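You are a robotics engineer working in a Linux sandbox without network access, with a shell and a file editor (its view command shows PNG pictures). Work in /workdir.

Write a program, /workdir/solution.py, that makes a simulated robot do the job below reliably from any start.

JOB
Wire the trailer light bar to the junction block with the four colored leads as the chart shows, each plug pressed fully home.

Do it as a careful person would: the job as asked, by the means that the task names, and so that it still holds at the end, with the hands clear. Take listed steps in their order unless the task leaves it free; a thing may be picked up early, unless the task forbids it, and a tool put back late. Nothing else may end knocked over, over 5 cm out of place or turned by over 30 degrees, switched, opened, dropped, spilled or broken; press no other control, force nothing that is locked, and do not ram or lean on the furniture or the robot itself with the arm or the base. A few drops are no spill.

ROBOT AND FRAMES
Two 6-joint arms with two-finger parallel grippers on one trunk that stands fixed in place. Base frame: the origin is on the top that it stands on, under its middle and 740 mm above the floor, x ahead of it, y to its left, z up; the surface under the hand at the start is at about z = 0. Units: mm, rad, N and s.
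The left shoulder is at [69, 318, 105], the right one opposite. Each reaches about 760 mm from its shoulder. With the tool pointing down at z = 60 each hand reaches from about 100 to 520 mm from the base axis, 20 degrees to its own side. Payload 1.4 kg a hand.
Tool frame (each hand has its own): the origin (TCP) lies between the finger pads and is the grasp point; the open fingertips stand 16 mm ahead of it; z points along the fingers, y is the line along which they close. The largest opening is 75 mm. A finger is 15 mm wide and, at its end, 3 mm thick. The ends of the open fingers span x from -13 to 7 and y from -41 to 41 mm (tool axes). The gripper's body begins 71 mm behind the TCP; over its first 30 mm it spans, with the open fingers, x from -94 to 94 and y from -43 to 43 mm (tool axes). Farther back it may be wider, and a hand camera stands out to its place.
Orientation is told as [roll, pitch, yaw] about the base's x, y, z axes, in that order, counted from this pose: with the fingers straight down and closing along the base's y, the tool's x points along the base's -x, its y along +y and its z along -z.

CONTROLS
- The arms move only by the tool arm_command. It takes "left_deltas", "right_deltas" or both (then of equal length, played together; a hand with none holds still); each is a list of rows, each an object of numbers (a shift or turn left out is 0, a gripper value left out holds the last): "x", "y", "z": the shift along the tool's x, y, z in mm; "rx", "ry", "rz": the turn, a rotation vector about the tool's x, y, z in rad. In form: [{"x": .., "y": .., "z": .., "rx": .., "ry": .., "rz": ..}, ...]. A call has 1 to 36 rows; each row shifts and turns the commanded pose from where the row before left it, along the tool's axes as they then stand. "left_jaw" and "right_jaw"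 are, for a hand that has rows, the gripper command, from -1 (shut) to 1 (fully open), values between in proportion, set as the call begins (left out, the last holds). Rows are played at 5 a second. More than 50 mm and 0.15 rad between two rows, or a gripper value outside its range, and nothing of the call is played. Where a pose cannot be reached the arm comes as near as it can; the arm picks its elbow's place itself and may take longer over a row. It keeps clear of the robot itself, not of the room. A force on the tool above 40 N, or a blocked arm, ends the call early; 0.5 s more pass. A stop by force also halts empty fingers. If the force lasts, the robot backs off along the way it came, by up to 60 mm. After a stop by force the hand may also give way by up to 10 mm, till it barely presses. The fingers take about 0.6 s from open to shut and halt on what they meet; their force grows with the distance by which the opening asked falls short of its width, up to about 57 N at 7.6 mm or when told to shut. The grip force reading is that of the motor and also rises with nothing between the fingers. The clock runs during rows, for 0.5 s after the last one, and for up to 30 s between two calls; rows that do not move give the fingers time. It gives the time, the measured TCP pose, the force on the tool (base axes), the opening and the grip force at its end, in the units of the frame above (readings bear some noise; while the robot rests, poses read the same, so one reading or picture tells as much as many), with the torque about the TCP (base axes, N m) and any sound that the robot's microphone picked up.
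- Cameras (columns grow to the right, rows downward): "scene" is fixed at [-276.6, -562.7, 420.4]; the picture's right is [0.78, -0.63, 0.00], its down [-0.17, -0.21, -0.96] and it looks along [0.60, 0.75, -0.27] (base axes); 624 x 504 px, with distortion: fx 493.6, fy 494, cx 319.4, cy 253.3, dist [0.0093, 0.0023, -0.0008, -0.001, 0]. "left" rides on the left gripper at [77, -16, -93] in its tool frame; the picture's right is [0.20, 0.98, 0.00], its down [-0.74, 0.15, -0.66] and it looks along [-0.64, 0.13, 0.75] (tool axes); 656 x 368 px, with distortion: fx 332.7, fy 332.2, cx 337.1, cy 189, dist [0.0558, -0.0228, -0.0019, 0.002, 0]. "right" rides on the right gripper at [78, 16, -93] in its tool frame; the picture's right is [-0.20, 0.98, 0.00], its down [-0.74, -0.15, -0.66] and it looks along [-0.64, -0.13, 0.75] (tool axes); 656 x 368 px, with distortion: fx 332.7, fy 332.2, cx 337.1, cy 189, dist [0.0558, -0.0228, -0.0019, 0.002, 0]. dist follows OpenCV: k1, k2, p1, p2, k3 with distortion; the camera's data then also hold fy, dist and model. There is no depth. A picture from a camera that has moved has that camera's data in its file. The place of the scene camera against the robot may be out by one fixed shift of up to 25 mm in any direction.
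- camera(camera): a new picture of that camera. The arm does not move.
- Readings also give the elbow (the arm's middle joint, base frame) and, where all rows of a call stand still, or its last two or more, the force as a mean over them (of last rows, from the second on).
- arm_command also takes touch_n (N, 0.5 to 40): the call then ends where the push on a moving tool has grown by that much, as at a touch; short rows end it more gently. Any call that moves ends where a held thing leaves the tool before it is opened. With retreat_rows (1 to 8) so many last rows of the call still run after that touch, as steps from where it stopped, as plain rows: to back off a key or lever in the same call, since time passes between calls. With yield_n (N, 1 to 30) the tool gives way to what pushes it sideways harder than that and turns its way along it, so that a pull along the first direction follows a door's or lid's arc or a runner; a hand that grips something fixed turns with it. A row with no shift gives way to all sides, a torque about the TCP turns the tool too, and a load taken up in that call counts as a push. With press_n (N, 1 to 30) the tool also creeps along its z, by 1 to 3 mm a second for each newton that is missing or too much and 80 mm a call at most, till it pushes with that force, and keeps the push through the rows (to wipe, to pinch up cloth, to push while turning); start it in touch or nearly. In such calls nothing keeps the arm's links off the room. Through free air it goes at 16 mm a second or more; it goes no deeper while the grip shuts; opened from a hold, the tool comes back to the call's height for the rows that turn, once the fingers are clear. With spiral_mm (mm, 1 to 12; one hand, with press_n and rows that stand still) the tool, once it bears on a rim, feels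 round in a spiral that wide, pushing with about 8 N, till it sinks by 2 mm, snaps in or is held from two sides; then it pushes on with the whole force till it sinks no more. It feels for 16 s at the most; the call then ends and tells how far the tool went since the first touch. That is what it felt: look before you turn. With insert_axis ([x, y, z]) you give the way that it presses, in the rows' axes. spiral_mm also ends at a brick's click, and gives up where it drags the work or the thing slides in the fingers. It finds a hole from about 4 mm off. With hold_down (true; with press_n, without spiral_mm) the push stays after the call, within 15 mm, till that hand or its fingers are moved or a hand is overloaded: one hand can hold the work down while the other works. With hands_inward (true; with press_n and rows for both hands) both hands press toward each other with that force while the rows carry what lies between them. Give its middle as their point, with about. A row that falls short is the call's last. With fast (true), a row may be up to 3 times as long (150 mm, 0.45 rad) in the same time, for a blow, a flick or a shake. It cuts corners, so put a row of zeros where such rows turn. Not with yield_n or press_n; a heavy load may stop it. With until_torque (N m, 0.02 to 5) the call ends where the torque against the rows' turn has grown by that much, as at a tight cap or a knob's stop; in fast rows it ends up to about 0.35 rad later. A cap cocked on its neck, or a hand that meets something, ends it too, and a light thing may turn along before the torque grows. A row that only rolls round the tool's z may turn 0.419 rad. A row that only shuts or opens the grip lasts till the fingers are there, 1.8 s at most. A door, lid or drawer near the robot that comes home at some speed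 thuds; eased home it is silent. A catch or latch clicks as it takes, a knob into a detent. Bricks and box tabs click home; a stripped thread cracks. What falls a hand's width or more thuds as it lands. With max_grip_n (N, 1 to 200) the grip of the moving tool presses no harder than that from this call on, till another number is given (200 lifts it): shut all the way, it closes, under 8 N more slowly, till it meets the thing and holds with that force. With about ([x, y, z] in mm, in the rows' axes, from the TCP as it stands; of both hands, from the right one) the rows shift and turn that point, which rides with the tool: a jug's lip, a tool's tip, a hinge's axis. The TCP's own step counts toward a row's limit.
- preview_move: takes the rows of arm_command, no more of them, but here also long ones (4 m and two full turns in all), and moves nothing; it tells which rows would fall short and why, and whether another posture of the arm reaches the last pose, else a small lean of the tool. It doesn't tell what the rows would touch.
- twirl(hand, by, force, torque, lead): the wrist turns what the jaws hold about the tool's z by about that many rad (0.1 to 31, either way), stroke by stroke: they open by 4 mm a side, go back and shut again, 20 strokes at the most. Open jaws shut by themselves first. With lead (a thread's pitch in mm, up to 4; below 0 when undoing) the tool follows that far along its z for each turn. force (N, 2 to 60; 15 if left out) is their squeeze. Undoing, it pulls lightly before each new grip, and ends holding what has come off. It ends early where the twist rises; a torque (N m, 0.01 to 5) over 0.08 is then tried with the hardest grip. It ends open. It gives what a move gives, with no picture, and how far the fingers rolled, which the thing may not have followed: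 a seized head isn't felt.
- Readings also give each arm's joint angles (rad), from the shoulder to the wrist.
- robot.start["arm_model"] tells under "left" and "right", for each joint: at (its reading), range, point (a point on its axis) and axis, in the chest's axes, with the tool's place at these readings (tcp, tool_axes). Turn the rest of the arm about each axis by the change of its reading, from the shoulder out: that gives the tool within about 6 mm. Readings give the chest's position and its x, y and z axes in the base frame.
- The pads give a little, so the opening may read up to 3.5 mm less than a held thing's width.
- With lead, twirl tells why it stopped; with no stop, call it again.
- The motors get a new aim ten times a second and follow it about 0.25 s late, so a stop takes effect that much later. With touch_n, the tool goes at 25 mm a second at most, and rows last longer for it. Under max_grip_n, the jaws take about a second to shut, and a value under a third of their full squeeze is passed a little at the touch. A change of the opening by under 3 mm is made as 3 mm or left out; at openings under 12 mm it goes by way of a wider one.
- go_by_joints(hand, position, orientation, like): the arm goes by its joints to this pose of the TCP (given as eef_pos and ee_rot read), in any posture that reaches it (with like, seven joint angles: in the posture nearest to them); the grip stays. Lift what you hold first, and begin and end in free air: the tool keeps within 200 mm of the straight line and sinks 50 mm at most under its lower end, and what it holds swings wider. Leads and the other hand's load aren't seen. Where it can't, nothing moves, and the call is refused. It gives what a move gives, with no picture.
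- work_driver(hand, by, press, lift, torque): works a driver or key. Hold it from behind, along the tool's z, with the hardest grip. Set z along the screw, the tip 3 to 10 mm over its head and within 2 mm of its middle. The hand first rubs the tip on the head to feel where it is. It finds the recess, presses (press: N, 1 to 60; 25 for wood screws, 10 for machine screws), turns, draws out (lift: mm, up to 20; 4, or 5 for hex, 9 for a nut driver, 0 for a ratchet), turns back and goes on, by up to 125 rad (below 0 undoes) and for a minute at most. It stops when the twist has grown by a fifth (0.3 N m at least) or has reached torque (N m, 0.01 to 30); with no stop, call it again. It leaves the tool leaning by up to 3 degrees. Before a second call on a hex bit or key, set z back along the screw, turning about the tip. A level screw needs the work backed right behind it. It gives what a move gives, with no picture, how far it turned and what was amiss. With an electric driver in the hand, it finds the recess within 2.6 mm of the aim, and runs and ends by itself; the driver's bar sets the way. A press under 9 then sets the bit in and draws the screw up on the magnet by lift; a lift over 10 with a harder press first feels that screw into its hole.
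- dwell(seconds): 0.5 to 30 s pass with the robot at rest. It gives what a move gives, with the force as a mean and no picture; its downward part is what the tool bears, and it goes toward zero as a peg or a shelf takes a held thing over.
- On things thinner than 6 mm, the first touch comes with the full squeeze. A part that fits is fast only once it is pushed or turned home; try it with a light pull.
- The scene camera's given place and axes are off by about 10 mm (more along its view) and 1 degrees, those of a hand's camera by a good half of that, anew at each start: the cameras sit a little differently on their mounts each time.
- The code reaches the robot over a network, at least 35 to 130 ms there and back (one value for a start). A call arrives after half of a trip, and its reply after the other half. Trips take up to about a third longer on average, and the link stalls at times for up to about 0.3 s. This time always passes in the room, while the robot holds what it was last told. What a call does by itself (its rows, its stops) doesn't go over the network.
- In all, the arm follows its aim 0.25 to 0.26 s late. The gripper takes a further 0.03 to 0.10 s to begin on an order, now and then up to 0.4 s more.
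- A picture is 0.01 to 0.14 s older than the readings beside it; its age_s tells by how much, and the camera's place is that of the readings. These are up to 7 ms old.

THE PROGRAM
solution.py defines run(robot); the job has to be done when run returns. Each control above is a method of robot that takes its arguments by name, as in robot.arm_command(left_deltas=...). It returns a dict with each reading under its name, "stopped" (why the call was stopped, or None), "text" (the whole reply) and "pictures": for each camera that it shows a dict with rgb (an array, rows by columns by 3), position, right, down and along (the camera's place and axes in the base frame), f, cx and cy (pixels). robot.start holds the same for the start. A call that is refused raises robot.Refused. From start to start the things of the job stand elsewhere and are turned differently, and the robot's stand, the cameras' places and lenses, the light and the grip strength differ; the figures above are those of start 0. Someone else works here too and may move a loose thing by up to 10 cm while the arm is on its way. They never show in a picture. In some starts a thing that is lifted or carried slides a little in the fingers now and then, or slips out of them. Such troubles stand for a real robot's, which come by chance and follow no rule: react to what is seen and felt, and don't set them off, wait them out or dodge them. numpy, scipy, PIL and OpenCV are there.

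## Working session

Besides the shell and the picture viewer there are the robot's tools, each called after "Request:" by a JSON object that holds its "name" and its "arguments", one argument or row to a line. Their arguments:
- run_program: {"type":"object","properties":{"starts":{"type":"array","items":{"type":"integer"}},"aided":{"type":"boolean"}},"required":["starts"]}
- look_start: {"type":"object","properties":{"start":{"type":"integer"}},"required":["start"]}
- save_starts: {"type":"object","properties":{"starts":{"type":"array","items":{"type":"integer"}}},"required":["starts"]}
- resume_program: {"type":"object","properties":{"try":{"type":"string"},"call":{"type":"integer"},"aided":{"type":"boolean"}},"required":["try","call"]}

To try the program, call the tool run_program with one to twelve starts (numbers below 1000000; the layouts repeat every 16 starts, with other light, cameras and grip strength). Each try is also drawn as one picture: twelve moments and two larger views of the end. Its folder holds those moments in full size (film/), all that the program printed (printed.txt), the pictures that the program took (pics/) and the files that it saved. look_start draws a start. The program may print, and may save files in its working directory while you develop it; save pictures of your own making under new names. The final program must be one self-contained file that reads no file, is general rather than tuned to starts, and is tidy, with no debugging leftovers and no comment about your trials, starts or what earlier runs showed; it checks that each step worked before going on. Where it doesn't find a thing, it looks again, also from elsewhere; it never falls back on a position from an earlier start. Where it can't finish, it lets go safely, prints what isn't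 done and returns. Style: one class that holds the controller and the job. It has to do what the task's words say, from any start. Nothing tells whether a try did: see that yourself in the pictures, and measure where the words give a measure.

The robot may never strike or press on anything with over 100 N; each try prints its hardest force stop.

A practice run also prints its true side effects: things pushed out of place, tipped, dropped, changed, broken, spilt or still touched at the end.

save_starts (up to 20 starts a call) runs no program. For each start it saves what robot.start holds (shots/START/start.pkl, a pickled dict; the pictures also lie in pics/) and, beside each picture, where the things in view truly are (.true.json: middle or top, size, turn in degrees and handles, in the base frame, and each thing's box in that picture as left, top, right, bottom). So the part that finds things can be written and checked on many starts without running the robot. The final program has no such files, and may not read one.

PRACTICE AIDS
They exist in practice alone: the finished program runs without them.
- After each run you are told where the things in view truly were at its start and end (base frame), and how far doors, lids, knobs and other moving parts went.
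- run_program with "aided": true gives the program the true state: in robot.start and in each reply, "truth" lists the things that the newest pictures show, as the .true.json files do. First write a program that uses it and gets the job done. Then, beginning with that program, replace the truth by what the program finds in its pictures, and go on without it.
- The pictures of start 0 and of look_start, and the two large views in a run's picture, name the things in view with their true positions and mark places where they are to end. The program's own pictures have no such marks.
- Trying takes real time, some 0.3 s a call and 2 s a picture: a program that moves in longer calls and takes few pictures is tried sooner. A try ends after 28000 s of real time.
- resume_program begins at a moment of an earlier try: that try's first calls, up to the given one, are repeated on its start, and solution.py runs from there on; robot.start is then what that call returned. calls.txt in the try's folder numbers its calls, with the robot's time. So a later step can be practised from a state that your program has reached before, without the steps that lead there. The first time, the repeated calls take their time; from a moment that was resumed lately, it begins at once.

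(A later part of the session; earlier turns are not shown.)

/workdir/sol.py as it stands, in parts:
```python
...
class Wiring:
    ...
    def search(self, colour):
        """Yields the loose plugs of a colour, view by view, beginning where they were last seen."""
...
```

Request:
{"name": "run_program", "arguments": {
  "starts": [16,17,18,19],
  "aided": true
}}

```text
start 16: the program ran to its end; ended at 517 s after 272 calls; force stops 0; side effects: none; picture: runs/018_start16/film.png
truly, at the start (base frame, mm): white lamp lead middle [232.0, 11.0, 3.0]; white bullet plug middle [145.0, 112.0, 7.0], turned -167.0 degrees; white bullet plug middle [181.0, 134.0, 7.0], turned 55.0 degrees; brown lamp lead middle [98.0, 521.0, 3.0]; yellow lamp lead middle [272.0, 593.0, 3.0]; yellow bullet plug middle [257.0, 461.0, 7.0], turned 129.0 degrees; yellow bullet plug middle [298.0, 463.0, 7.0], turned 156.0 degrees; green lamp lead middle [304.0, 3.0, 6.0]; green bullet plug middle [256.0, 124.0, 7.0], turned -158.0 degrees; green bullet plug middle [297.0, 134.0, 7.0], turned 143.0 degrees
truly, at the end (base frame, mm): white lamp lead middle [376.0, 133.0, 60.0]; white bullet plug middle [416.0, 220.0, 54.0], turned -49.0 degrees; white bullet plug middle [209.0, 154.0, 7.0], turned -92.0 degrees; brown lamp lead middle [270.0, 399.0, 52.0]; brown bullet plug middle [119.0, 378.0, 9.0], turned 108.0 degrees; brown bullet plug middle [258.0, 293.0, 54.0], turned -140.0 degrees; yellow lamp lead middle [310.0, 384.0, 61.0]; yellow bullet plug middle [258.0, 247.0, 54.0], turned -154.0 degrees; yellow bullet plug middle [416.0, 420.0, 54.0], turned -113.0 degrees; green lamp lead middle [323.0, 112.0, 129.0]; green bullet plug middle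 [416.0, 120.0, 54.0], turned -66.0 degrees; green bullet plug middle [258.0, 201.0, 54.0], turned -96.0 degrees

start 17: the program ran to its end; ended at 859 s after 459 calls; force stops 1, the hardest at 46 N; side effects: none; picture: runs/018_start17/film.png
truly, at the start (base frame, mm): white lamp lead middle [191.0, -41.0, 4.0]; white bullet plug middle [145.0, 84.0, 7.0], turned 14.0 degrees; white bullet plug middle [187.0, 91.0, 7.0], turned 18.0 degrees; brown lamp lead middle [132.0, 559.0, 3.0]; brown bullet plug middle [186.0, 438.0, 7.0], turned -176.0 degrees; brown bullet plug middle [221.0, 461.0, 7.0], turned 75.0 degrees; yellow lamp lead middle [287.0, 560.0, 3.0]; yellow bullet plug middle [264.0, 429.0, 7.0], turned 126.0 degrees; yellow bullet plug middle [306.0, 429.0, 7.0], turned 152.0 degrees; green lamp lead middle [258.0, -29.0, 3.0]
truly, at the end (base frame, mm): white lamp lead middle [372.0, 109.0, 73.0]; white bullet plug middle [416.0, 219.0, 55.0], turned -144.0 degrees; white bullet plug middle [223.0, 162.0, 10.0], turned -159.0 degrees; brown lamp lead middle [309.0, 264.0, 54.0]; brown bullet plug middle [258.0, 293.0, 55.0], turned -155.0 degrees; brown bullet plug middle [241.0, 252.0, 87.0], turned -101.0 degrees; yellow lamp lead middle [309.0, 297.0, 87.0]; yellow bullet plug middle [258.0, 248.0, 55.0], turned 130.0 degrees; yellow bullet plug middle [415.0, 419.0, 55.0], turned -109.0 degrees; green lamp lead middle [341.0, 42.0, 41.0]; green bullet plug middle [212.0, 146.0, 7.0], turned 42.0 degrees; green bullet plug middle [416.0, 120.0, 54.0], turned -62.0 degrees

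start 18: the program ran to its end; ended at 817 s after 432 calls; force stops 0; side effects: none; picture: runs/018_start18/film.png
truly, at the start (base frame, mm): white lamp lead middle [119.0, -33.0, 3.0]; white bullet plug middle [174.0, 88.0, 7.0], turned 128.0 degrees; white bullet plug middle [209.0, 65.0, 7.0], turned -3.0 degrees; brown lamp lead middle [144.0, 520.0, 3.0]; brown bullet plug middle [211.0, 406.0, 7.0], turned 63.0 degrees; yellow lamp lead middle [307.0, 572.0, 3.0]; yellow bullet plug middle [275.0, 446.0, 7.0], turned 90.0 degrees; yellow bullet plug middle [316.0, 438.0, 7.0], turned 94.0 degrees; green lamp lead middle [305.0, -40.0, 3.0]; green bullet plug middle [261.0, 85.0, 7.0], turned 172.0 degrees; green bullet plug middle [302.0, 93.0, 7.0], turned 42.0 degrees
truly, at the end (base frame, mm): white lamp lead middle [304.0, 232.0, 126.0]; white bullet plug middle [416.0, 220.0, 54.0], turned -50.0 degrees; white bullet plug middle [259.0, 338.0, 55.0], turned -123.0 degrees; brown lamp lead middle [368.0, 255.0, 69.0]; brown bullet plug middle [258.0, 293.0, 55.0], turned 134.0 degrees; brown bullet plug middle [416.0, 320.0, 54.0], turned 144.0 degrees; yellow lamp lead middle [397.0, 296.0, 65.0]; yellow bullet plug middle [416.0, 420.0, 54.0], turned 159.0 degrees; yellow bullet plug middle [258.0, 247.0, 54.0], turned 118.0 degrees; green lamp lead middle [339.0, 41.0, 44.0]; green bullet plug middle [205.0, 141.0, 9.0], turned 48.0 degrees; green bullet plug middle [416.0, 120.0, 54.0], turned -65.0 degrees

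start 19: the program ran to its end; ended at 601 s after 326 calls; force stops 1, the hardest at 40 N; side effects: none; picture: runs/018_start19/film.png
truly, at the start (base frame, mm): white lamp lead middle [221.0, -33.0, 3.0]; white bullet plug middle [184.0, 94.0, 7.0], turned -19.0 degrees; brown lamp lead middle [198.0, 581.0, 3.0]; brown bullet plug middle [125.0, 471.0, 7.0], turned 127.0 degrees; brown bullet plug middle [163.0, 453.0, 7.0], turned 18.0 degrees; yellow lamp lead middle [300.0, 572.0, 3.0]; yellow bullet plug middle [263.0, 445.0, 7.0], turned 120.0 degrees; yellow bullet plug middle [305.0, 439.0, 7.0], turned 146.0 degrees; green lamp lead middle [306.0, -49.0, 15.0]; green bullet plug middle [286.0, 78.0, 7.0], turned -170.0 degrees; green bullet plug middle [314.0, 82.0, 7.0], turned 178.0 degrees; light bar chart middle [583.0, 305.0, 133.0], turned -96.0 degrees
truly, at the end (base frame, mm): white lamp lead middle [374.0, 127.0, 57.0]; white bullet plug middle [416.0, 220.0, 54.0], turned -49.0 degrees; white bullet plug middle [211.0, 152.0, 9.0], turned -129.0 degrees; brown lamp lead middle [385.0, 347.0, 85.0]; brown bullet plug middle [416.0, 320.0, 54.0], turned -130.0 degrees; brown bullet plug middle [258.0, 293.0, 54.0], turned -140.0 degrees; yellow lamp lead middle [315.0, 375.0, 64.0]; yellow bullet plug middle [259.0, 247.0, 55.0], turned 118.0 degrees; yellow bullet plug middle [416.0, 420.0, 54.0], turned -114.0 degrees; green lamp lead middle [316.0, 92.0, 52.0]; green bullet plug middle [258.0, 201.0, 54.0], turned -86.0 degrees; green bullet plug middle [416.0, 120.0, 54.0], turned -155.0 degrees; light bar chart middle [583.0, 305.0, 133.0], turned -96.0 degrees
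```

```bash
cd /workdir; cat > sm.sh <<'E'
for s in "$@"; do R=$(ls -d /workdir/runs/*_start$s | tail -1); echo "== $R"; grep -E "^(TROUBLE|DONE|FAILED|LAID|real|Trace|[A-Za-z.]*Error|UNSEAT|RESULT|DRAG)|stopped|out of reach" $R/log.txt | sed 's/lag \[[^]]*\]//' | cut -c1-170; done
E
sh sm.sh 16 17 18 19
```

```text
== /workdir/runs/018_start16
DONE yellow LEFT az 245 t 86.6
DONE yellow 3 az 205 t 137.3
DONE brown 2 az 220 t 194.7
TROUBLE the brown plug is not where it was
TROUBLE the brown plug is not where it was
TROUBLE the brown plug is not where it was
DONE green RIGHT az 115 t 313.8
FAILED green 4 az 110 t 381.2
DONE green 4 az 175 t 400.0
DONE white GROUND az 130 t 458.9
TROUBLE the white plug is not where it was
TROUBLE the white plug is not where it was
TROUBLE the white plug is not where it was
real time 679 calls 211 band [4.71  8.226 8.721 7.021 7.325 4.837]
== /workdir/runs/018_start17
DONE yellow LEFT az 250 t 88.7
   . 15 stand_up<stand_up t 114.8 p [250.6 373.2  34.8]  F [0.2, 1.6, -2.1] o 0.0 32.0 ['stopped in row 11 (left hand): the held thing left the tool; the commanded pose i
TROUBLE the yellow plug slipped out
   . 15 stand_up<stand_up t 148.2 p [249.1 375.   34.4]  F [0.7, 0.1, -2.3] o 0.0 13.7 ['stopped in row 6 (left hand): the held thing left the tool; the commanded pose is
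TROUBLE the yellow plug slipped out
DONE yellow 3 az 210 t 209.4
DONE brown 2 az 205 t 264.6
   . 15 stand_up<stand_up t 305.9 p [296.5 217.   59.8]  F [-0.7, 2.2, 4.1] o 17.0 2.0 ['stopped in row 2 (left hand): the force on the tool passed its limit at 46 N (the
TROUBLE the brown plug does not sit well in the fingers
   . 9 lay_down<lay_down t 315.5 p [254.7 241.6  85.5]  F [2.4, -1.2, 3.1] o 13.1 59.3 ["left hand out of reach, approached as far as the arm can: row 9 (row 9: the arm w
LAID brown [-100.  -20.    9.] 100
   . 13 travel<view_of t 318.9 p [241.6 242.2 133.7]  F [0.3, -0.8, -1.1] o 25.1 0.2 ['left hand out of reach, approached as far as the arm can: row 3 (row 3: joint 4 at 
   . 27 travel<view_of t 326.2 p [288.3 244.4 173.2]  F [-0.9, 1.2, -0.9] o 25.1 0.0 ['left hand out of reach, approached as far as the arm can: row 3 (row 3: joint 4 at 
TROUBLE the brown plug was missed
   . 20 travel<pick t 393.8 p [258.9 244.7 173. ]  F [-0.4, 0.7, 0.2] o 25.1 0.0 ['left hand out of reach, approached as far as the arm can: row 19 (row 19: joint 4 at it
TROUBLE the arm was stopped on its way
DONE green RIGHT az 115 t 452.8
   . 15 stand_up<stand_up t 477.6 p [248.9 167.6  37.1]  F [-1.7, 1.0, -0.6] o 0.0 11.3 ['stopped in row 7 (left hand): the held thing left the tool; the commanded pose i
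TROUBLE the green plug slipped out
   . 15 stand_up<stand_up t 525.8 p [250.5 169.1  36. ]  F [-2.8, -0.3, 0.3] o 0.0 45.0 ['stopped in row 8 (left hand): the held thing left the tool; the commanded pose i
TROUBLE the green plug slipped out
   . 15 stand_up<stand_up t 581.2 p [258.4 164.1  40.1]  F [0.5, -0.5, 0.1] o 0.0 32.4 ['stopped in row 15 (left hand): the held thing left the tool; the commanded pose i
TROUBLE the green plug slipped out
FAILED white GROUND az 130 t 661.5
FAILED white GROUND az 175 t 699.3
TROUBLE the white plug did not go into socket GROUND
LAID white [  40. -160.    9.] 260
DONE white GROUND az 125 t 758.6
TROUBLE the hand did not get down to the white plug
   . 15 stand_up<stand_up t 812.3 p [258.3 164.4  37.4]  F [-0.2, 0.8, 0.0] o 0.0 29.1 ['stopped in row 15 (left hand): the held thing left the tool; the commanded pose i
TROUBLE the white plug slipped out
TROUBLE the white plug is not where it was
real time 1124 calls 355 band [ 3.744 11.094  9.774  5.532  8.004  4.372]
== /workdir/runs/018_start18
TROUBLE the yellow plug did not stand up
LAID yellow [ -80. -120.    9.] 100
   . 15 stand_up<stand_up t 135.9 p [236.4 164.4  41.1]  F [-0.6, -0.2, 0.2] o 0.0 43.6 ['stopped in row 15 (left hand): the held thing left the tool; the commanded pose 
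TROUBLE the yellow plug slipped out
LAID yellow [-20. 200.   9.] 140
DONE yellow LEFT az 160 t 233.7
TROUBLE the hand did not get down to the yellow plug
   . 15 stand_up<stand_up t 295.5 p [233.3 167.8  36.7]  F [0.5, -0.4, -1.3] o 0.0 0.4 ['stopped in row 11 (left hand): the held thing left the tool; the commanded pose i
TROUBLE the yellow plug slipped out
DONE yellow 3 az 120 t 372.6
DONE brown 2 az 135 t 436.5
TROUBLE the brown plug does not sit well in the fingers
LAID brown [-40. 200.   9.] 120
DONE brown TAIL az 145 t 522.9
DONE green RIGHT az 115 t 573.7
   . 15 stand_up<stand_up t 599.8 p [238.8 164.1  40.1]  F [-0.4, 0.3, -0.6] o 0.0 45.4 ['stopped in row 14 (left hand): the held thing left the tool; the commanded pose 
TROUBLE the green plug slipped out
   . 15 stand_up<stand_up t 647.0 p [231.7 167.9  37.1]  F [-0.8, 0.6, -2.4] o 7.2 0.2 ['stopped in row 7 (left hand): the held thing left the tool; the commanded pose is
TROUBLE the green plug slipped out
   . 15 stand_up<stand_up t 700.0 p [232.8 166.9  37.6]  F [-2.1, 0.8, -1.6] o 0.0 16.2 ['stopped in row 6 (left hand): the held thing left the tool; the commanded pose i
TROUBLE the green plug slipped out
DONE white GROUND az 130 t 755.9
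DONE white 1 az 145 t 813.8
real time 1029 calls 320 band [ 5.984  8.055 10.141  7.524  7.359  3.677]
== /workdir/runs/018_start19
DONE yellow LEFT az 245 t 86.1
   . 15 stand_up<stand_up t 111.8 p [222.3 371.6  39.8]  F [0.4, 0.7, -2.6] o 0.0 0.0 ['stopped in row 9 (left hand): the held thing left the tool; the commanded pose is 
TROUBLE the yellow plug slipped out
   . 15 stand_up<stand_up t 144.9 p [221.9 371.6  38.8]  F [-0.9, 2.2, -1.2] o 0.0 0.2 ['stopped in row 8 (left hand): the held thing left the tool; the commanded pose is
TROUBLE the yellow plug slipped out
DONE yellow 3 az 205 t 203.2
DONE brown 2 az 220 t 260.0
DONE brown TAIL az 230 t 318.2
   . 3 press<press t 379.0 p [411.  127.6  69. ]  F [2.4, -0.6, 5.1] o 13.0 55.8 ['heard: snap', 'stopped in row 3 (left hand): the force on the tool passed its limit at 
DONE green RIGHT az 115 t 383.7
DONE green 4 az 185 t 434.1
TROUBLE the white plug is not where it was
DONE white GROUND az 130 t 509.6
TROUBLE the white plug is not where it was
TROUBLE the hand did not get down to the white plug
   . 15 stand_up<stand_up t 589.4 p [224.4 160.2  41.3]  F [1.2, -1.7, -0.1] o 0.0 21.9 ['stopped in row 13 (left hand): the held thing left the tool; the commanded pose 
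TROUBLE the white plug slipped out
real time 800 calls 253 band [ 4.799 11.041 10.496  6.692  9.468  5.227]
```

```bash
cd /workdir; cat > pv.py <<'E'
import sys,glob,re
for s in sys.argv[1:]:
    run=sorted(glob.glob('runs/*_start'+s))[-1]; L=open(run+'/log.txt').read().split('\n'); last=pick=''
    for i,l in enumerate(L):
        if l.startswith('PICK'): pick=l[5:]
        if l.startswith('  HOLD'): last=l
        if l.startswith('SNAP') and 'stand_up' in l:
            res=next((m for m in L[i:] if m.startswith(('  HOLD','TROUBLE'))),'')
            pv=next((m for m in L[i:] if '15 stand_up' in m),'')
            y=re.search(r'p \[\s*\S+\s+(\S+)',pv); row=re.search(r'row (\d+)',pv)
            f=lambda h: re.sub(r'\s+',' ',re.sub(r'HOLD|edge|c \[.*\] tilt \d+ |truth','',h))
            print(s,'#'+l.split()[1],re.sub(r'\s+',' ',re.sub(r'cost|angle|lean','',pick)),'|',f(last),'->','+' if float(y[1])>270 else '-',f(res) if 'HOLD' in res else 'SLIP '+(row[1] if row else '?'))
E
python pv.py 16 17 18 19
```

```text
16 #1 yellow [ 40. 197. 7.] 273 0.0 61 0 |  10 [18.4 -0.3 24.5] 55 0.57 [-0.7 1.2 13.6] 90 -> +  11 [ 1.3 -0. 34.5] 24 0.56 [-6.2 1.4 15.8] 26
16 #4 yellow [ 32. 127. 7.] 241 0.9 79 -9 |  16 [22. 0.4 17.4] 80 0.46 [ 2.3 -0.7 12.1] 90 -> +  17 [ 1.1 -0.1 36.2] 22 0.56 [-5.6 1.2 16.6] 23
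16 #7 brown [-101. 138. 7.] 289 0.0 61 0 |  22 [18.9 -0. 24.6] 57 0.47 [ 1.5 0.1 14.7] 90 -> +  23 [ 0.9 -0.1 35.8] 22 0.59 [-6.2 0.7 16.5] 23
16 #13 green [ -5. -149. 7.] 104 0.0 61 0 |  34 [18.2 0. 23. ] 60 0.53 [-1. 4. 14.2] 90 -> -  35 [ 1. -0.1 34. ] 26 0.56 [-6.7 1.2 16.3] 28
16 #16 green [ 58. -131. 7.] 100 0.9 79 9 |  40 [23.3 -0.1 26.9] 55 0.55 [ 5.4 1.2 17.4] 90 -> -  41 [ 1. -0.3 36.3] 23 0.56 [-7.1 0.6 19.3] 25
16 #20 white [-114. -160. 7.] 121 0.0 61 0 |  47 [19.9 -0. 23.4] 60 0.57 [-2.2 3.6 15.1] 89 -> -  48 [ 2.1 -0.3 33.1] 25 0.51 [-7.2 0.7 16.8] 27
17 #1 yellow [ 46. 162. 7.] 270 0.4 61 0 |  10 [18.3 0.1 23.6] 65 0.56 [ 1.6 0.4 13.1] 90 -> +  11 [ 0.7 0.1 34.3] 28 0.57 [-8.4 0.1 14.7] 29
17 #4 yellow [ 25. 121. 7.] 241 0.62 79 0 |  16 [21.8 0.3 16. ] 83 0.43 [ 3.4 -0.8 9.9] 90 -> + SLIP 11
17 #6 yellow [-24. 132. 7.] 225 0.65 70 0 |  20 [23.4 0.2 19.8] 72 0.53 [ 4.2 0.1 12.3] 90 -> + SLIP 6
17 #8 yellow [-59. 130. 7.] 222 2.18 90 9 |  24 [22.9 0.1 17.9] 78 0.47 [ 2.1 -1.7 12.8] 90 -> +  25 [ 0.6 0.2 35.3] 32 0.55 [-10.1 1. 17. ] 35
17 #11 brown [-72. 172. 7.] 303 0.0 61 0 |  30 [19.3 0.1 23.5] 64 0.52 [ 2.3 1.7 13.6] 90 -> +  31 [ 0.7 0. 34.4] 25 0.64 [-7.6 0.7 13.9] 26
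17 #14 brown [ 34. 114. 7.] 202 1.0 90 0 |  38 [21.5 -0.4 10.9] 86 0.45 [ 6.6 -1.2 11.6] 90 -> -  39 [ 2.4 -0.5 39.5] 18 0.32 [17.9 1.1 5.6] 120
17 #19 green [ 52. -181. 7.] 75 0.3 61 9 |  53 [17.5 -0.2 26. ] 50 0.63 [ 0.2 -1.7 17.2] 90 -> -  54 [ 0.9 -0.3 35.6] 32 0.59 [-9.9 -1.1 18.6] 34
17 #22 green [ 34. -129. 7.] 119 0.9 79 9 |  59 [24.5 0.2 18.5] 77 0.6 [ 5.1 -1.2 12.5] 90 -> - SLIP 7
17 #24 green [ -49. -145. 7.] 140 0.8 79 0 |  65 [23.8 0.5 17.5] 78 0.53 [ 5.6 0.7 11.8] 90 -> - SLIP 8
17 #26 green [ -34. -124. 7.] 132 1.6 79 17 |  72 [25.9 0.3 17.2] 82 0.49 [ 6. -1. 15.3] 90 -> - SLIP 15
17 #28 white [-111. -193. 7.] 101 0.6 79 0 |  76 [23.2 -0. 16.1] 78 0.49 [ 3.4 -1.1 13.9] 90 -> -  77 [ 2.6 1.2 34.6] 33 0.48 [-3.1 0.4 14.4] 58
17 #33 white [ 13. -153. 7.] 245 1.19 70 9 |  83 [24.7 0.3 18.3] 78 0.55 [ 3.1 0. 11.8] 100 -> -  84 [ 1.9 -0.5 34.7] 25 0.53 [-9.3 -0.5 19.8] 30
17 #37 white [ -58. -139. 7.] 163 4.65 70 0 |  92 [28.1 -0.2 11.6] 91 0.56 [ 6.8 -0.4 12.3] 88 -> - SLIP 15
18 #1 yellow [ 56. 171. 7.] 259 0.8 61 0 |  10 [20. 0.1 11.6] 87 0.41 [0.1 0.5 9.2] 90 -> -  11 [ 0.8 -0.2 26.9] 39 0.52 [-11.1 -0.6 11.2] 45
18 #2 yellow [ 56. 171. 7.] 259 0.8 61 0 |  11 [ 0.8 -0.2 26.9] 39 0.52 [-11.1 -0.6 11.2] 45 -> -  12 [ 0.7 -0.3 27.1] 39 0.54 [-11.5 -0.9 11.4] 45
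18 #5 yellow [ -80. -118. 8.] 112 0.8 79 0 |  17 [20.4 -0.2 19. ] 71 0.53 [ 1.6 -0.7 12.5] 88 -> - SLIP 15
18 #8 yellow [-22. 200. 7.] 114 1.0 79 0 |  24 [25.4 -0.1 10.8] 90 0.45 [ 3.8 -1.4 9.4] 90 -> -  25 [ 0.6 -0.4 36.9] 27 0.51 [-7.8 -1.6 18.7] 30
18 #12 yellow [ -39. -114. 7.] 178 1.4 79 17 |  37 [22.6 0.1 19.5] 73 0.51 [ 3.7 -0.8 15.5] 90 -> - SLIP 11
18 #14 yellow [ -49. -123. 7.] 165 1.24 79 0 |  44 [24.9 0.1 9.7] 87 0.47 [5.5 1.7 8.5] 90 -> -  45 [ 1. -0.3 35.5] 32 0.53 [-7.8 -0.4 17.3] 34
18 #17 brown [-89. 122. 7.] 290 0.0 61 0 |  50 [19.2 -0.1 25. ] 64 0.49 [ 1.7 -0.4 14.3] 90 -> -  51 [ 0.7 -0.2 37.3] 28 0.56 [-8.4 -0.9 19.1] 30
18 #22 brown [-42. 199. 7.] 129 0.8 79 0 |  60 [19.9 -0.3 22.1] 72 0.6 [-1.2 -1.2 15.8] 90 -> -  61 [ 0.4 -0.3 37.4] 25 0.56 [-7.1 -0.8 18.5] 26
18 #25 green [ 44. -179. 7.] 100 0.6 79 0 |  66 [22.2 -0.2 15.9] 79 0.58 [ 1.4 -1.1 12.7] 90 -> -  67 [ 0.9 -0.1 34. ] 29 0.57 [-8.4 -1.5 15.5] 30
18 #28 green [ 23. -120. 7.] 121 0.61 79 0 |  72 [24.9 -0.3 17.4] 77 0.59 [ 5.6 -0.6 12. ] 90 -> - SLIP 14
18 #30 green [ -31. -131. 7.] 137 0.65 70 0 |  78 [21.9 -0.1 21.1] 71 0.53 [ 3.7 0.4 12.6] 89 -> - SLIP 7
18 #32 green [ -34. -127. 7.] 139 1.54 70 9 |  86 [22.5 -0.1 20.4] 70 0.55 [ 3. 1.1 12.8] 89 -> - SLIP 6
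18 #34 white [ -85. -186. 7.] 56 0.0 61 0 |  90 [18.5 0.3 23.2] 68 0.53 [ 1.4 -0.8 16. ] 90 -> -  91 [ 1.5 -0.5 34.9] 21 0.56 [-6.4 -1.3 16.9] 23
18 #37 white [ -15. -165. 7.] 169 0.6 79 0 |  96 [22.8 0.1 16.2] 73 0.56 [ 4. 1.4 10.2] 78 -> +  97 [ 1.2 -0.1 34.6] 32 0.48 [-10.2 0.3 17.3] 34
19 #1 yellow [ 44. 173. 7.] 264 0.47 61 0 |  10 [21.4 0.1 15.1] 81 0.49 [ 1.4 0.1 11.9] 90 -> +  11 [ 1. 0. 31.9] 33 0.54 [-8.4 0.3 13.5] 34
19 #4 yellow [ 17. 122. 7.] 238 0.6 79 0 |  16 [23.8 0.4 16.7] 80 0.43 [ 5.3 -1. 11.2] 90 -> + SLIP 9
19 #6 yellow [-29. 136. 7.] 220 0.65 70 0 |  20 [22.2 0. 20. ] 71 0.49 [ 3.1 0.2 11.8] 90 -> + SLIP 8
19 #8 yellow [-34. 129. 7.] 227 1.24 70 0 |  24 [21.6 -0.2 20. ] 68 0.55 [ 3.6 -1.7 13.2] 90 -> +  25 [ 1.1 -0.2 36.9] 27 0.55 [-8.2 0.5 19. ] 29
19 #11 brown [-98. 188. 7.] 246 0.0 61 0 |  30 [19.5 0.3 24.1] 65 0.49 [ 1.1 -2.4 16.3] 90 -> +  31 [ 0.6 -0.1 36.4] 23 0.61 [-6.5 0.7 16. ] 24
19 #14 brown [-151. 191. 7.] 171 0.0 61 0 |  36 [19.2 -0.2 23.9] 63 0.49 [-0.7 -2.1 13.4] 89 -> +  37 [ 0.7 -0.2 37.5] 23 0.61 [-6.5 1.1 18. ] 25
19 #17 green [ 55. -192. 7.] 86 1.07 79 0 |  42 [22.8 -0.1 16.2] 78 0.53 [ 3.5 -0. 14.3] 90 -> -  43 [ 0.7 -0.2 34.9] 24 0.57 [-6.6 -0.7 16.2] 27
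19 #20 green [ 50. -140. 7.] 129 1.24 90 0 |  48 [27.9 -0.7 8.6] 73 0.55 [ 8.7 -1.1 6.4] 69 -> -  49 [ 0.7 -0.1 34. ] 29 0.56 [-7.1 -0.8 15.5] 31
19 #24 white [-115. -197. 7.] 115 0.65 70 0 |  56 [20.9 -0.2 22.8] 63 0.53 [ 2.4 2.2 17.4] 89 -> -  57 [ 1. 0.2 35.6] 27 0.48 [-7.5 -0.9 18.4] 30
19 #29 white [ -65. -128. 7.] 183 1.3 79 9 |  67 [24.3 -0.1 16.4] 79 0.52 [ 3.2 0.6 13.2] 88 -> - SLIP 13
```

```bash
cd /workdir; ls; wc -l parts/*.py dev.py; cat parts/a_head.py
```

```text
__pycache__
ba0.py
ba1.py
build.sh
chk.py
dev.py
exp.py
last.sh
lay.py
lib.py
mont.py
parts
pics
pv.py
runs
sc.py
sc2.py
shots
sm.sh
sol.py
solution.py
start0
t1.py
t10.py
t2.py
t3.py
t4.py
t5.py
t6.py
t7.py
t8.py
t9.py
th.py
tmp
vis.py
vw.py
  178 parts/a_head.py
  257 parts/b_motion.py
  172 parts/c_vision.py
  202 parts/d_plugs.py
  353 parts/e_job.py
    3 parts/z_tail.py
   92 dev.py
 1257 total
"""Wires the trailer light bar to the junction block with the left arm.

Each plug is found with the hand camera, picked off the bench, stood upright in
the fingers against the end of the block, and pressed into its socket.
"""
import re

import cv2
import numpy as np
from scipy.ndimage import map_coordinates
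from scipy.spatial.transform import Rotation

UP = np.array([0.0, 0.0, 1.0])
DOWN = np.diag([-1.0, 1.0, -1.0])

# The left arm: shoulder, link lengths, wrist point in the tool frame, joint ranges and stiffness.
SHOULDER = np.array([60.0, 300.0, 105.0])
UPPER_ARM, FOREARM, WRIST_LINK, ELBOW_SET = 264.0, 252.3, 74.0, 0.2403
WRIST = np.array([-44.0, 0.0, -166.3])
LOWER = np.array([-2.583, -1.536, 0.035, -1.536, 0.035, -2.059])
UPPER = np.array([3.019, 2.059, 3.054, 1.536, 3.107, 2.059])
STIFFNESS = np.array([80.0, 80.0, 80.0, 10.0, 10.0, 10.0]) * 1000

# Spheres (x, y, z, radius) in the tool frame; those of a finger count y from its pad.
HAND = np.array([
    [83, -19, -104, 20], [44, -15, -117, 20], [-10, 25, -84, 22], [-10, -25, -84, 24],
    [-70, 25, -88, 25], [-70, -25, -88, 25], [-40, 0, -90, 30], [-44, 0, -135, 34]], float)
FINGER = np.array([
    [4, 1.5, 13, 2.5], [-5, 1.5, 13, 2.5], [3, 3, 2, 3.5], [-8, 3, 2, 3.5], [-19, 2, 2, 3],
    [1, 5, -12, 5], [-14, 4, -12, 5], [-32, 3, -12, 4], [-2, 8, -30, 8], [-25, 6, -30, 8],
    [-48, 4, -30, 6], [-7, 14, -54, 14], [-40, 10, -54, 13], [-70, 6, -54, 9]], float)
FINGER_SECTIONS = np.array([[[6, 0, 16], [6, 3, 16], [-6, 3, 16], [-6, 0, 16]],
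                            [[7, 0, -8], [7, 8, -8], [-28, 4, -8], [-28, 0, -8]],
                            [[8, 0, -52], [8, 29, -52], [-80, 8, -52], [-80, 0, -52]],
                            [[8, 0, -70], [8, 29, -70], [-80, 8, -70], [-80, 0, -70]]], float)
FINGERTIP = np.array([6.0, 1.65, 15.5])

# The fixture, in its own frame: origin between block sockets 2 and 3, x toward the bar.
SOCKET_Z, RING_RADIUS = 40.0, 9.5
SOCKETS = {"1": (0, 69), "2": (0, 23), "3": (0, -23), "4": (0, -69),
           "LEFT": (158, 150), "TAIL": (158, 50), "GROUND": (158, -50), "RIGHT": (158, -150)}
# Boxes (x from, x to, y from, y to, top): block, its tabs and feed cable, bar, socket boxes, lamps, feet, chart.
BLOCK_END = 93.0
SOLIDS = np.array([
    [-44, 18, -BLOCK_END, BLOCK_END, 40], [-25, -2, -113, 113, 7], [18, 52, -9, 9, 30],
    [90, 190, -365, 365, 26], [143, 173, -165, -135, 40], [143, 173, -65, -35, 40],
    [143, 173, 35, 65, 40], [143, 173, 135, 165, 40], [98, 185, 192, 362, 52], [98, 185, -362, -192, 52],
    [76, 90, 260, 292, 9], [76, 90, -292, -260, 9],
    [205, 450, -320, 320, 50], [230, 450, -320, 320, 140], [270, 450, -320, 320, 280]], float)
CHART = {"white": ("1", "GROUND"), "brown": ("2", "TAIL"),
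         "yellow": ("3", "LEFT"), "green": ("4", "RIGHT")}

ORDER = (("yellow", "LEFT"), ("yellow", "3"), ("brown", "2"), ("brown", "TAIL"),
         ("green", "RIGHT"), ("green", "4"), ("white", "GROUND"), ("white", "1"))
SEARCH_SPOTS = ((-80, 170), (30, 190), (-80, -170), (30, -190), (55, 0), (-100, 0), (-20, 330), (-20, -330),
                (-180, 250), (-150, -300), (-100, 450), (0, -450))

OPEN, TRANSIT = 25.0, 165.0
PIVOT_TILT, TOUCH_GIVE = 0.17, 0.4
# Points of the tool: where it takes a plug, and the front corner of the fingertips.
PINCH, NAIL = np.array([0.0, 0.0, 11.0]), np.array([6.0, 0.0, 16.0])

# A plug, in its own frame (origin in the middle of the body, z toward the pin), as convex parts.
PIN_TIP, PIN_RADIUS, SHOULDER_Z = 24.0, 2.5, 14.0
BALL = PIN_TIP - PIN_RADIUS
ROUND = np.array([[np.cos(a), np.sin(a)] for a in np.arange(12) * np.pi / 6])
SQUARE = np.array([[a * x, b * y] for x, y in ((7, 5.7), (5.7, 7)) for a in (-1, 1) for b in (-1, 1)])
PLUG = [np.array([[x, y, z] for outline, z in part for x, y in outline]) for part in (
    ((SQUARE, SHOULDER_Z), (SQUARE, -14)), ((4.4 * ROUND, -14), (2.6 * ROUND, -24)),
    ((2.2 * ROUND, -24), (2.2 * ROUND, -34)), ((2.5 * ROUND, SHOULDER_Z), (2.5 * ROUND, PIN_TIP - 0.7)))]


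def turn(vector):
    return Rotation.from_rotvec(vector).as_matrix()


def turn_between(a, b):
    """The rotation vector, in the axes of a, that takes a to b."""
    return Rotation.from_matrix(np.swapaxes(a, -1, -2) @ b).as_rotvec()


def unit(v):
    return v / np.linalg.norm(v, axis=-1, keepdims=True)


def heading(angle):
    return np.stack([np.cos(angle), np.sin(angle), np.zeros_like(angle)], -1)


def wrap(angle):
    return np.angle(np.exp(1j * angle))


def grid(*values):
    return [g.ravel() for g in np.meshgrid(*values)]


def hand_frame(azimuth, tilt, lean=0.0):
    """Tool axes with the camera side toward azimuth and the fingers tilted toward it."""
    angles = np.stack(np.broadcast_arrays(azimuth + np.pi, lean, tilt), -1)
    return Rotation.from_euler("ZXY", angles).as_matrix() @ DOWN


def linkage(q):
    """Tool position and axes, then shoulder, elbow and wrist, for joint angles (..., 6)."""
    q = np.asarray(q, float)
    out = heading(-q[..., 0])
    side = np.cross(UP, out)

    def link(angle):
        return np.sin(angle)[..., None] * out + np.cos(angle)[..., None] * UP

    shoulder = SHOULDER + 20 * out
    elbow = shoulder + UPPER_ARM * link(q[..., 1])
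    wrist = elbow + FOREARM * link(q[..., 1] + q[..., 2] - ELBOW_SET)
    last = link(q[..., 1:4].sum(-1))
    hinge = np.cross(side, last)
    z = last * np.sin(q[..., 4:5]) - side * np.cos(q[..., 4:5])
    x = hinge * np.cos(q[..., 5:6]) - np.cross(z, hinge) * np.sin(q[..., 5:6])
    axes = np.stack([x, np.cross(z, x), z], -1)
    return wrist + WRIST_LINK * last - axes @ WRIST, axes, shoulder, elbow, wrist


def forward(q):
    return linkage(q)[:2]


def inverse(position, axes):
    """Joint angles for tool poses; NaN where out of reach."""
    w = position + axes @ WRIST - SHOULDER
    azimuth = np.arctan2(w[..., 1], w[..., 0])
    out = heading(azimuth)
    side = np.cross(UP, out)
    x, z = axes[..., 0], axes[..., 2]
    pitch = np.arctan2((z * out).sum(-1), z[..., 2]) % (2 * np.pi)
    last = np.sin(pitch)[..., None] * out + np.cos(pitch)[..., None] * UP
    hinge = np.cross(side, last)
    yaw = np.pi / 2 + np.arcsin(np.clip((z * side).sum(-1), -1, 1))
    roll = -np.arctan2((x * np.cross(z, hinge)).sum(-1), (x * hinge).sum(-1))
    w = w - WRIST_LINK * last - 20 * out
    reach, height = (w * out).sum(-1), w[..., 2]
    cosine = (reach ** 2 + height ** 2 - UPPER_ARM ** 2 - FOREARM ** 2) / (2 * UPPER_ARM * FOREARM)
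    bend = np.arccos(np.where(abs(cosine) <= 1, cosine, np.nan))
    lift = np.arctan2(reach, height) - np.arctan2(FOREARM * np.sin(bend), UPPER_ARM + FOREARM * cosine)
    bend = bend + ELBOW_SET
    return np.stack([-azimuth, lift, bend, pitch - lift - bend, yaw, roll], -1)


def box_distance(points, low, high):
    d = np.maximum(low - points, points - high)
    return np.linalg.norm(np.maximum(d, 0), axis=-1) + np.minimum(d.max(-1), 0)


def segment_distance(points, a, b):
    d = b - a
    t = np.clip(((points - a) * d).sum(-1) / (d * d).sum(-1), 0, 1)
    return np.linalg.norm(points - a - t[..., None] * d, axis=-1)


def sample(image, pixels):
    return map_coordinates(image, [pixels[..., 1], pixels[..., 0]], order=1, mode="nearest")


def ramp(value, zero, one):
    return np.clip((value - zero) / (one - zero), 0, 1)


def hull_distance(corners, pixels):
    """Signed distance of pixels from the convex hull of corners, negative inside."""
    hull = corners[cv2.convexHull(corners.astype(np.float32), returnPoints=False)[:, 0]]
    normals = unit(np.roll(hull, -1, 0) - hull + 1e-9)[:, ::-1] * [1, -1]
    return (pixels @ normals.T - (normals * hull).sum(1)).max(-1)


class Trouble(Exception):
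    """A step did not work out."""
```

```bash
cd /workdir; cat parts/b_motion.py
```

```text
class Wiring:
    """The controller of the left arm and the job."""

    def __init__(self, robot):
        self.robot = robot
        self.state = robot.start
        self.command = self.reading()
        self.band = np.full(6, 0.009)
        self.lead = np.zeros(6)
        self.doubt = 0.5
        self.heard = ""
        self.offset = np.zeros(6)
        picture = robot.start["pictures"]["left"]
        position, axes = forward(self.command)
        view = np.array([picture["right"], picture["down"], picture["along"]]).T
        self.nominal_mount = (axes.T @ (picture["position"] - position),
                              Rotation.from_matrix(axes.T @ view).as_matrix())
        self.mount = self.nominal_mount
        self.lens = np.array([[picture["f"], 0, picture["cx"]], [0, picture["fy"], picture["cy"]], [0, 0, 1]])
        self.distortion = np.array(picture["dist"], float)
        self.size = picture["rgb"].shape[1::-1]
        self.fixture = None
        self.sightings, self.tips = [], []
        self.bench = None
        self.seated = {}
        self.hold = None
        self.loose = {colour: [] for colour in CHART}
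        self.random = np.random.default_rng(0)

    # ---------------------------------------------------------------- motion

    def reading(self):
        axes = Rotation.from_euler("xyz", self.state["left_ee_rot"]).as_matrix() @ DOWN
        joints = np.delete(np.array(self.state["left_joint angles"], float), 2)
        return (joints + inverse(np.array(self.state["left_eef_pos"], float), axes)) / 2

    def joints(self):
        return self.reading() + self.offset

    def pose(self):
        return forward(self.joints())

    def opening(self):
        return float(self.state["left_opening"])

    def force(self):
        return np.linalg.norm(self.state["left_ft_force"])

    def play(self, commands, jaw=None, force=None, pause=0):
        """Sends joint commands as rows; tells whether all of them were played."""
        while True:
            position, axes = forward(np.vstack([self.command, commands]))
            shifts = np.einsum("nji,nj->ni", axes[:-1], np.diff(position, axis=0))
            turns = turn_between(axes[:-1], axes[1:])
            long = np.flatnonzero((np.linalg.norm(shifts, axis=1) > 48) | (np.linalg.norm(turns, axis=1) > 0.145))
            if not len(long):
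                break
            before = np.vstack([self.command, commands])[long]
            commands = np.insert(commands, long, (before + commands[long]) / 2, axis=0)
        commands = np.vstack([commands] + [commands[-1]] * pause)
        rows = np.vstack([np.hstack([shifts, turns]), np.zeros((pause, 6))])
        extra = {} if jaw is None else {"left_jaw": jaw / 37.5 - 1}
        if force is not None:
            extra["max_grip_n"] = force
        for first in range(0, len(rows), 36):
            deltas = [dict(zip(("x", "y", "z", "rx", "ry", "rz"), row.tolist())) for row in rows[first:first + 36]]
            self.state = self.robot.arm_command(left_deltas=deltas, **extra)
            played = np.vstack([self.command, commands[first:first + 36]])
            self.command = played[-1]
            self.heard += "".join(re.findall(r"heard.*", self.state["text"]))
            short = re.search(r"out of reach.*?row (\d+)", self.state["text"])
            if short or self.state["stopped"]:
                pressing = short and not self.state["stopped"] and self.force() > 8
                self.command = played[int(short[1]) - 1] if pressing else self.reading()
                self.lead, self.doubt = np.zeros(6), 0.8
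                return False
        return True

    def follow(self, path, free=True, **options):
        """Moves through joint poses, leading each joint by what its friction holds back."""
        path = np.atleast_2d(path) - self.offset
        last, side, commands = self.reading(), np.zeros(6), []
        start = last
        for q in path:
            moves = abs(q - last) > 0.0012
            side = np.where(moves, np.sign(q - last), side)
            last = np.where(moves, q, last)
            commands.append(q + np.where(side != 0, side * self.band, self.lead))
        done = self.play(np.array(commands), **options)
        if done:
            lag = self.command - self.reading()
            if free:
                steady = (path[-1] - np.vstack([start, path])[max(0, len(path) - 3)]) * side > 0.012
                surprise = np.where(steady, lag - side * self.band, 0)
                self.command = self.command - self.doubt * surprise
                self.band = np.clip(self.band + 0.15 * (1 - self.doubt) * surprise * side, 0.003, 0.03)
                self.doubt = max(0.7 * self.doubt, 0.1)
            self.lead = np.clip(self.command - self.reading(), -self.band, self.band)
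        return done

    def line(self, position, axes=None, point=np.zeros(3), step=20.0):
        """The joint path on which a point of the tool goes straight to position."""
        start, start_axes = self.pose()
        start = start + start_axes @ point
        swing = np.zeros(3) if axes is None else turn_between(start_axes, axes)
        count = int(max(np.linalg.norm(position - start), 200 * np.linalg.norm(swing)) / step) + 1
        t = np.arange(1, count + 1)[:, None] / count
        frames = start_axes @ turn(t * swing)
        path = inverse(start + t * (position - start) - frames @ point, frames)
        if not (self.joint_margin(path) > 0).all():
            raise Trouble("a straight move is out of reach")
        return path

    def unload(self):
        """Takes the push off the tool without moving it."""
        count = int(abs(self.command - self.reading()).max() / 0.05) + 1
        self.play(np.linspace(self.command, self.reading(), count + 1)[1:])
        self.lead = np.zeros(6)

    def deflection(self, q, point, force):
        """How far the joints' aim must lie beyond q for a point of the tool to push with force."""
        position, axes = forward(q[..., None, :] + 1e-5 * np.eye(7, 6, -1))
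        places = position + axes @ point
        return (places[..., 1:, :] - places[..., :1, :]) @ force / 1e-5 / STIFFNESS

    def where(self, point):
        position, axes = self.pose()
        return position + axes @ point

    def grip(self, jaw, force=None, pause=3):
        return self.play(self.command[None], jaw=jaw, force=force, pause=pause)

    # -------------------------------------------------------------- planning

    def joint_margin(self, q):
        q = q - self.offset
        return np.nan_to_num(np.minimum(q - LOWER, UPPER - q).min(-1), nan=-1.0)

    def to_fixture(self, points):
        return (points - self.fixture[0]) @ self.fixture[1]

    def from_fixture(self, points):
        return np.asarray(points, float) @ self.fixture[1].T + self.fixture[0]

    def socket(self, name):
        return self.from_fixture([*SOCKETS[name], SOCKET_Z])

    @staticmethod
    def spheres(position, axes, opening):
        finger = FINGER + [0, opening / 2, 0, 0]
        balls = np.vstack([HAND, finger, finger * [1, -1, 1, 1]])
        return position[..., None, :] + balls[:, :3] @ np.swapaxes(axes, -1, -2), balls[:, 3]

    def body_clearance(self, q, opening):
        """How far the hand stays from the robot itself, as the robot reckons it."""
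        position, axes, shoulder, elbow, wrist = linkage(q - self.offset)
        centres, radii = self.spheres(position, axes, opening)
        radii = np.maximum(radii, 8)
        foot = SHOULDER * [1, 1, 0]
        gaps = [segment_distance(centres, shoulder[..., None, :], elbow[..., None, :]) - 30,
                segment_distance(centres, foot, shoulder[..., None, :] + 6 * UP) - 44,
                box_distance(centres, foot - [34, 103, 0], foot + [34, 103, 58]),
                np.linalg.norm(centres[..., :2], axis=-1) - 55]
        mast = np.linalg.norm(wrist[..., :2], axis=-1) - 70
        return np.minimum((np.min(gaps, 0) - radii).min(-1), mast)

    def room_gaps(self, q, opening):
        """How far each sphere stays from the fixture, the chart, seated plugs and, fingertips apart, the bench."""
        centres, radii = self.spheres(*forward(q), opening)
        gap = np.where(radii > 3.5, centres[..., 2], 99)
        if self.fixture is not None:
            local = self.to_fixture(centres)
            plugs = [(u - 8, u + 8, v - 8, v + 8, SOCKET_Z + 42) for u, v in map(SOCKETS.get, self.seated)]
            for u0, u1, v0, v1, top in [*SOLIDS, *plugs]:
                gap = np.minimum(gap, box_distance(local, np.array([u0, v0, -50]), np.array([u1, v1, top])))
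        return gap - radii

    def room_clearance(self, q, opening):
        return self.room_gaps(q, opening).min(-1)

    def feasible(self, q, opening, room=5.0, body=5.0, margin=0.04):
        good = self.joint_margin(q) > margin
        good[good] = self.body_clearance(q[good], opening) > body
        good[good] = self.room_clearance(q[good], opening) > room
        return good

    @staticmethod
    def polar(q):
        """A pose as swing, reach, height, pitch, wrist yaw and roll."""
        position = forward(q)[0]
        return np.array([q[0], (position - SHOULDER) @ heading(-q[0]), position[2], q[1:4].sum(), q[4], q[5]])

    def unpolar(self, poses):
        """Joint angles for polar poses; the fingers lean outward where the wrist would pass its stop."""
        pitch = poses[:, 3].copy()
        out = heading(-poses[:, 0])
        for _ in range(12):
            q = np.column_stack([poses[:, 0], np.zeros((len(poses), 2)), pitch, poses[:, 4:]])
            position, axes = forward(q)
            position = position + (poses[:, 1] - ((position - SHOULDER) * out).sum(1))[:, None] * out
            position[:, 2] = poses[:, 2]
            q = inverse(position, axes)
            pitch -= np.nan_to_num(np.maximum(q[:, 3] - self.offset[3] - UPPER[3] + 0.035, 0)) * 0.7
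        return q

    def route(self, goal, height, opening, pace=1.0):
        """A clear joint path to goal: up to height, across, and down."""
        a, b = self.polar(self.joints()), self.polar(goal)
        best = (-np.inf, None)
        for reach in (0, 170, 210, 250, 290):
            lifted = [np.maximum(p, [-9, 0, height, -9, -9, -9]) for p in (a, b)]
            outward = [np.maximum(p, [-9, reach, 0, -9, -9, -9]) for p in lifted]
            stops = [a, lifted[0], outward[0], outward[1], lifted[1], b]
            poses = []
            for p, n in zip(stops, stops[1:]):
                length = np.linalg.norm((n - p) * [max(p[1], n[1], 250), 1, 1, 200, 250, 250])
                count = int(np.ceil(length / (30 * pace)))
                poses += [p + (n - p) * (i + 1) / count for i in range(count)]
            path = self.unpolar(np.array(poses or [b]))
            path[-1] = goal
            if (self.joint_margin(path) > 0.01).all():
                gap = min(self.body_clearance(path, opening).min(), self.room_clearance(path, opening).min() + 4)
                if gap > best[0] + 2:
                    best = (gap, path)
                if gap > 8:
                    break
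        if best[0] < -6:
            raise Trouble("no clear way for the arm")
        return best[1]

    def travel(self, goal, height=TRANSIT, pace=1.2, jaw=None):
        opening = self.opening() if jaw is None else max(jaw, self.opening())
        if not self.follow(self.route(goal, height, opening, pace), jaw=jaw):
            raise Trouble("the arm was stopped on its way")

    def vantage(self, target, distance, azimuth=None, tilt=0.6, height=130.0, opening=75.0):
        """Joint angles from which the camera sees target, ahead of the fingers, from about that distance."""
        azimuths, tilts, leans, distances = grid(
            np.radians(np.arange(0, 360, 10)), np.radians(np.arange(-20, 41, 10)), np.radians(np.arange(-30, 31, 10)),
            distance * np.array([1, 1.15, 1.3, 1.5]))
        axes = hand_frame(azimuths, tilts, leans)
        sight = self.mount[1] @ unit(np.array([0, -0.22, 1]))
        position = target - distances[:, None] * (axes @ sight) - axes @ self.mount[0]
        q = inverse(position, axes)
        cost = 1.5 * abs(tilts - tilt) + 1.5 * abs(leans) + 2 * np.log(distances / distance)
        if azimuth is None:
            cost = cost + 0.3 * np.linalg.norm(q - self.joints(), axis=1)
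        else:
            cost = cost + abs(wrap(azimuths - azimuth))
        order = np.argsort(cost)
        order = order[position[order, 2] > height]
        order = order[self.joint_margin(q[order]) > 0.05][:600]
        order = order[self.feasible(q[order], opening, room=20, body=12)]
        if not len(order):
            raise Trouble("no place to look from")
        return q[order[0]]
```

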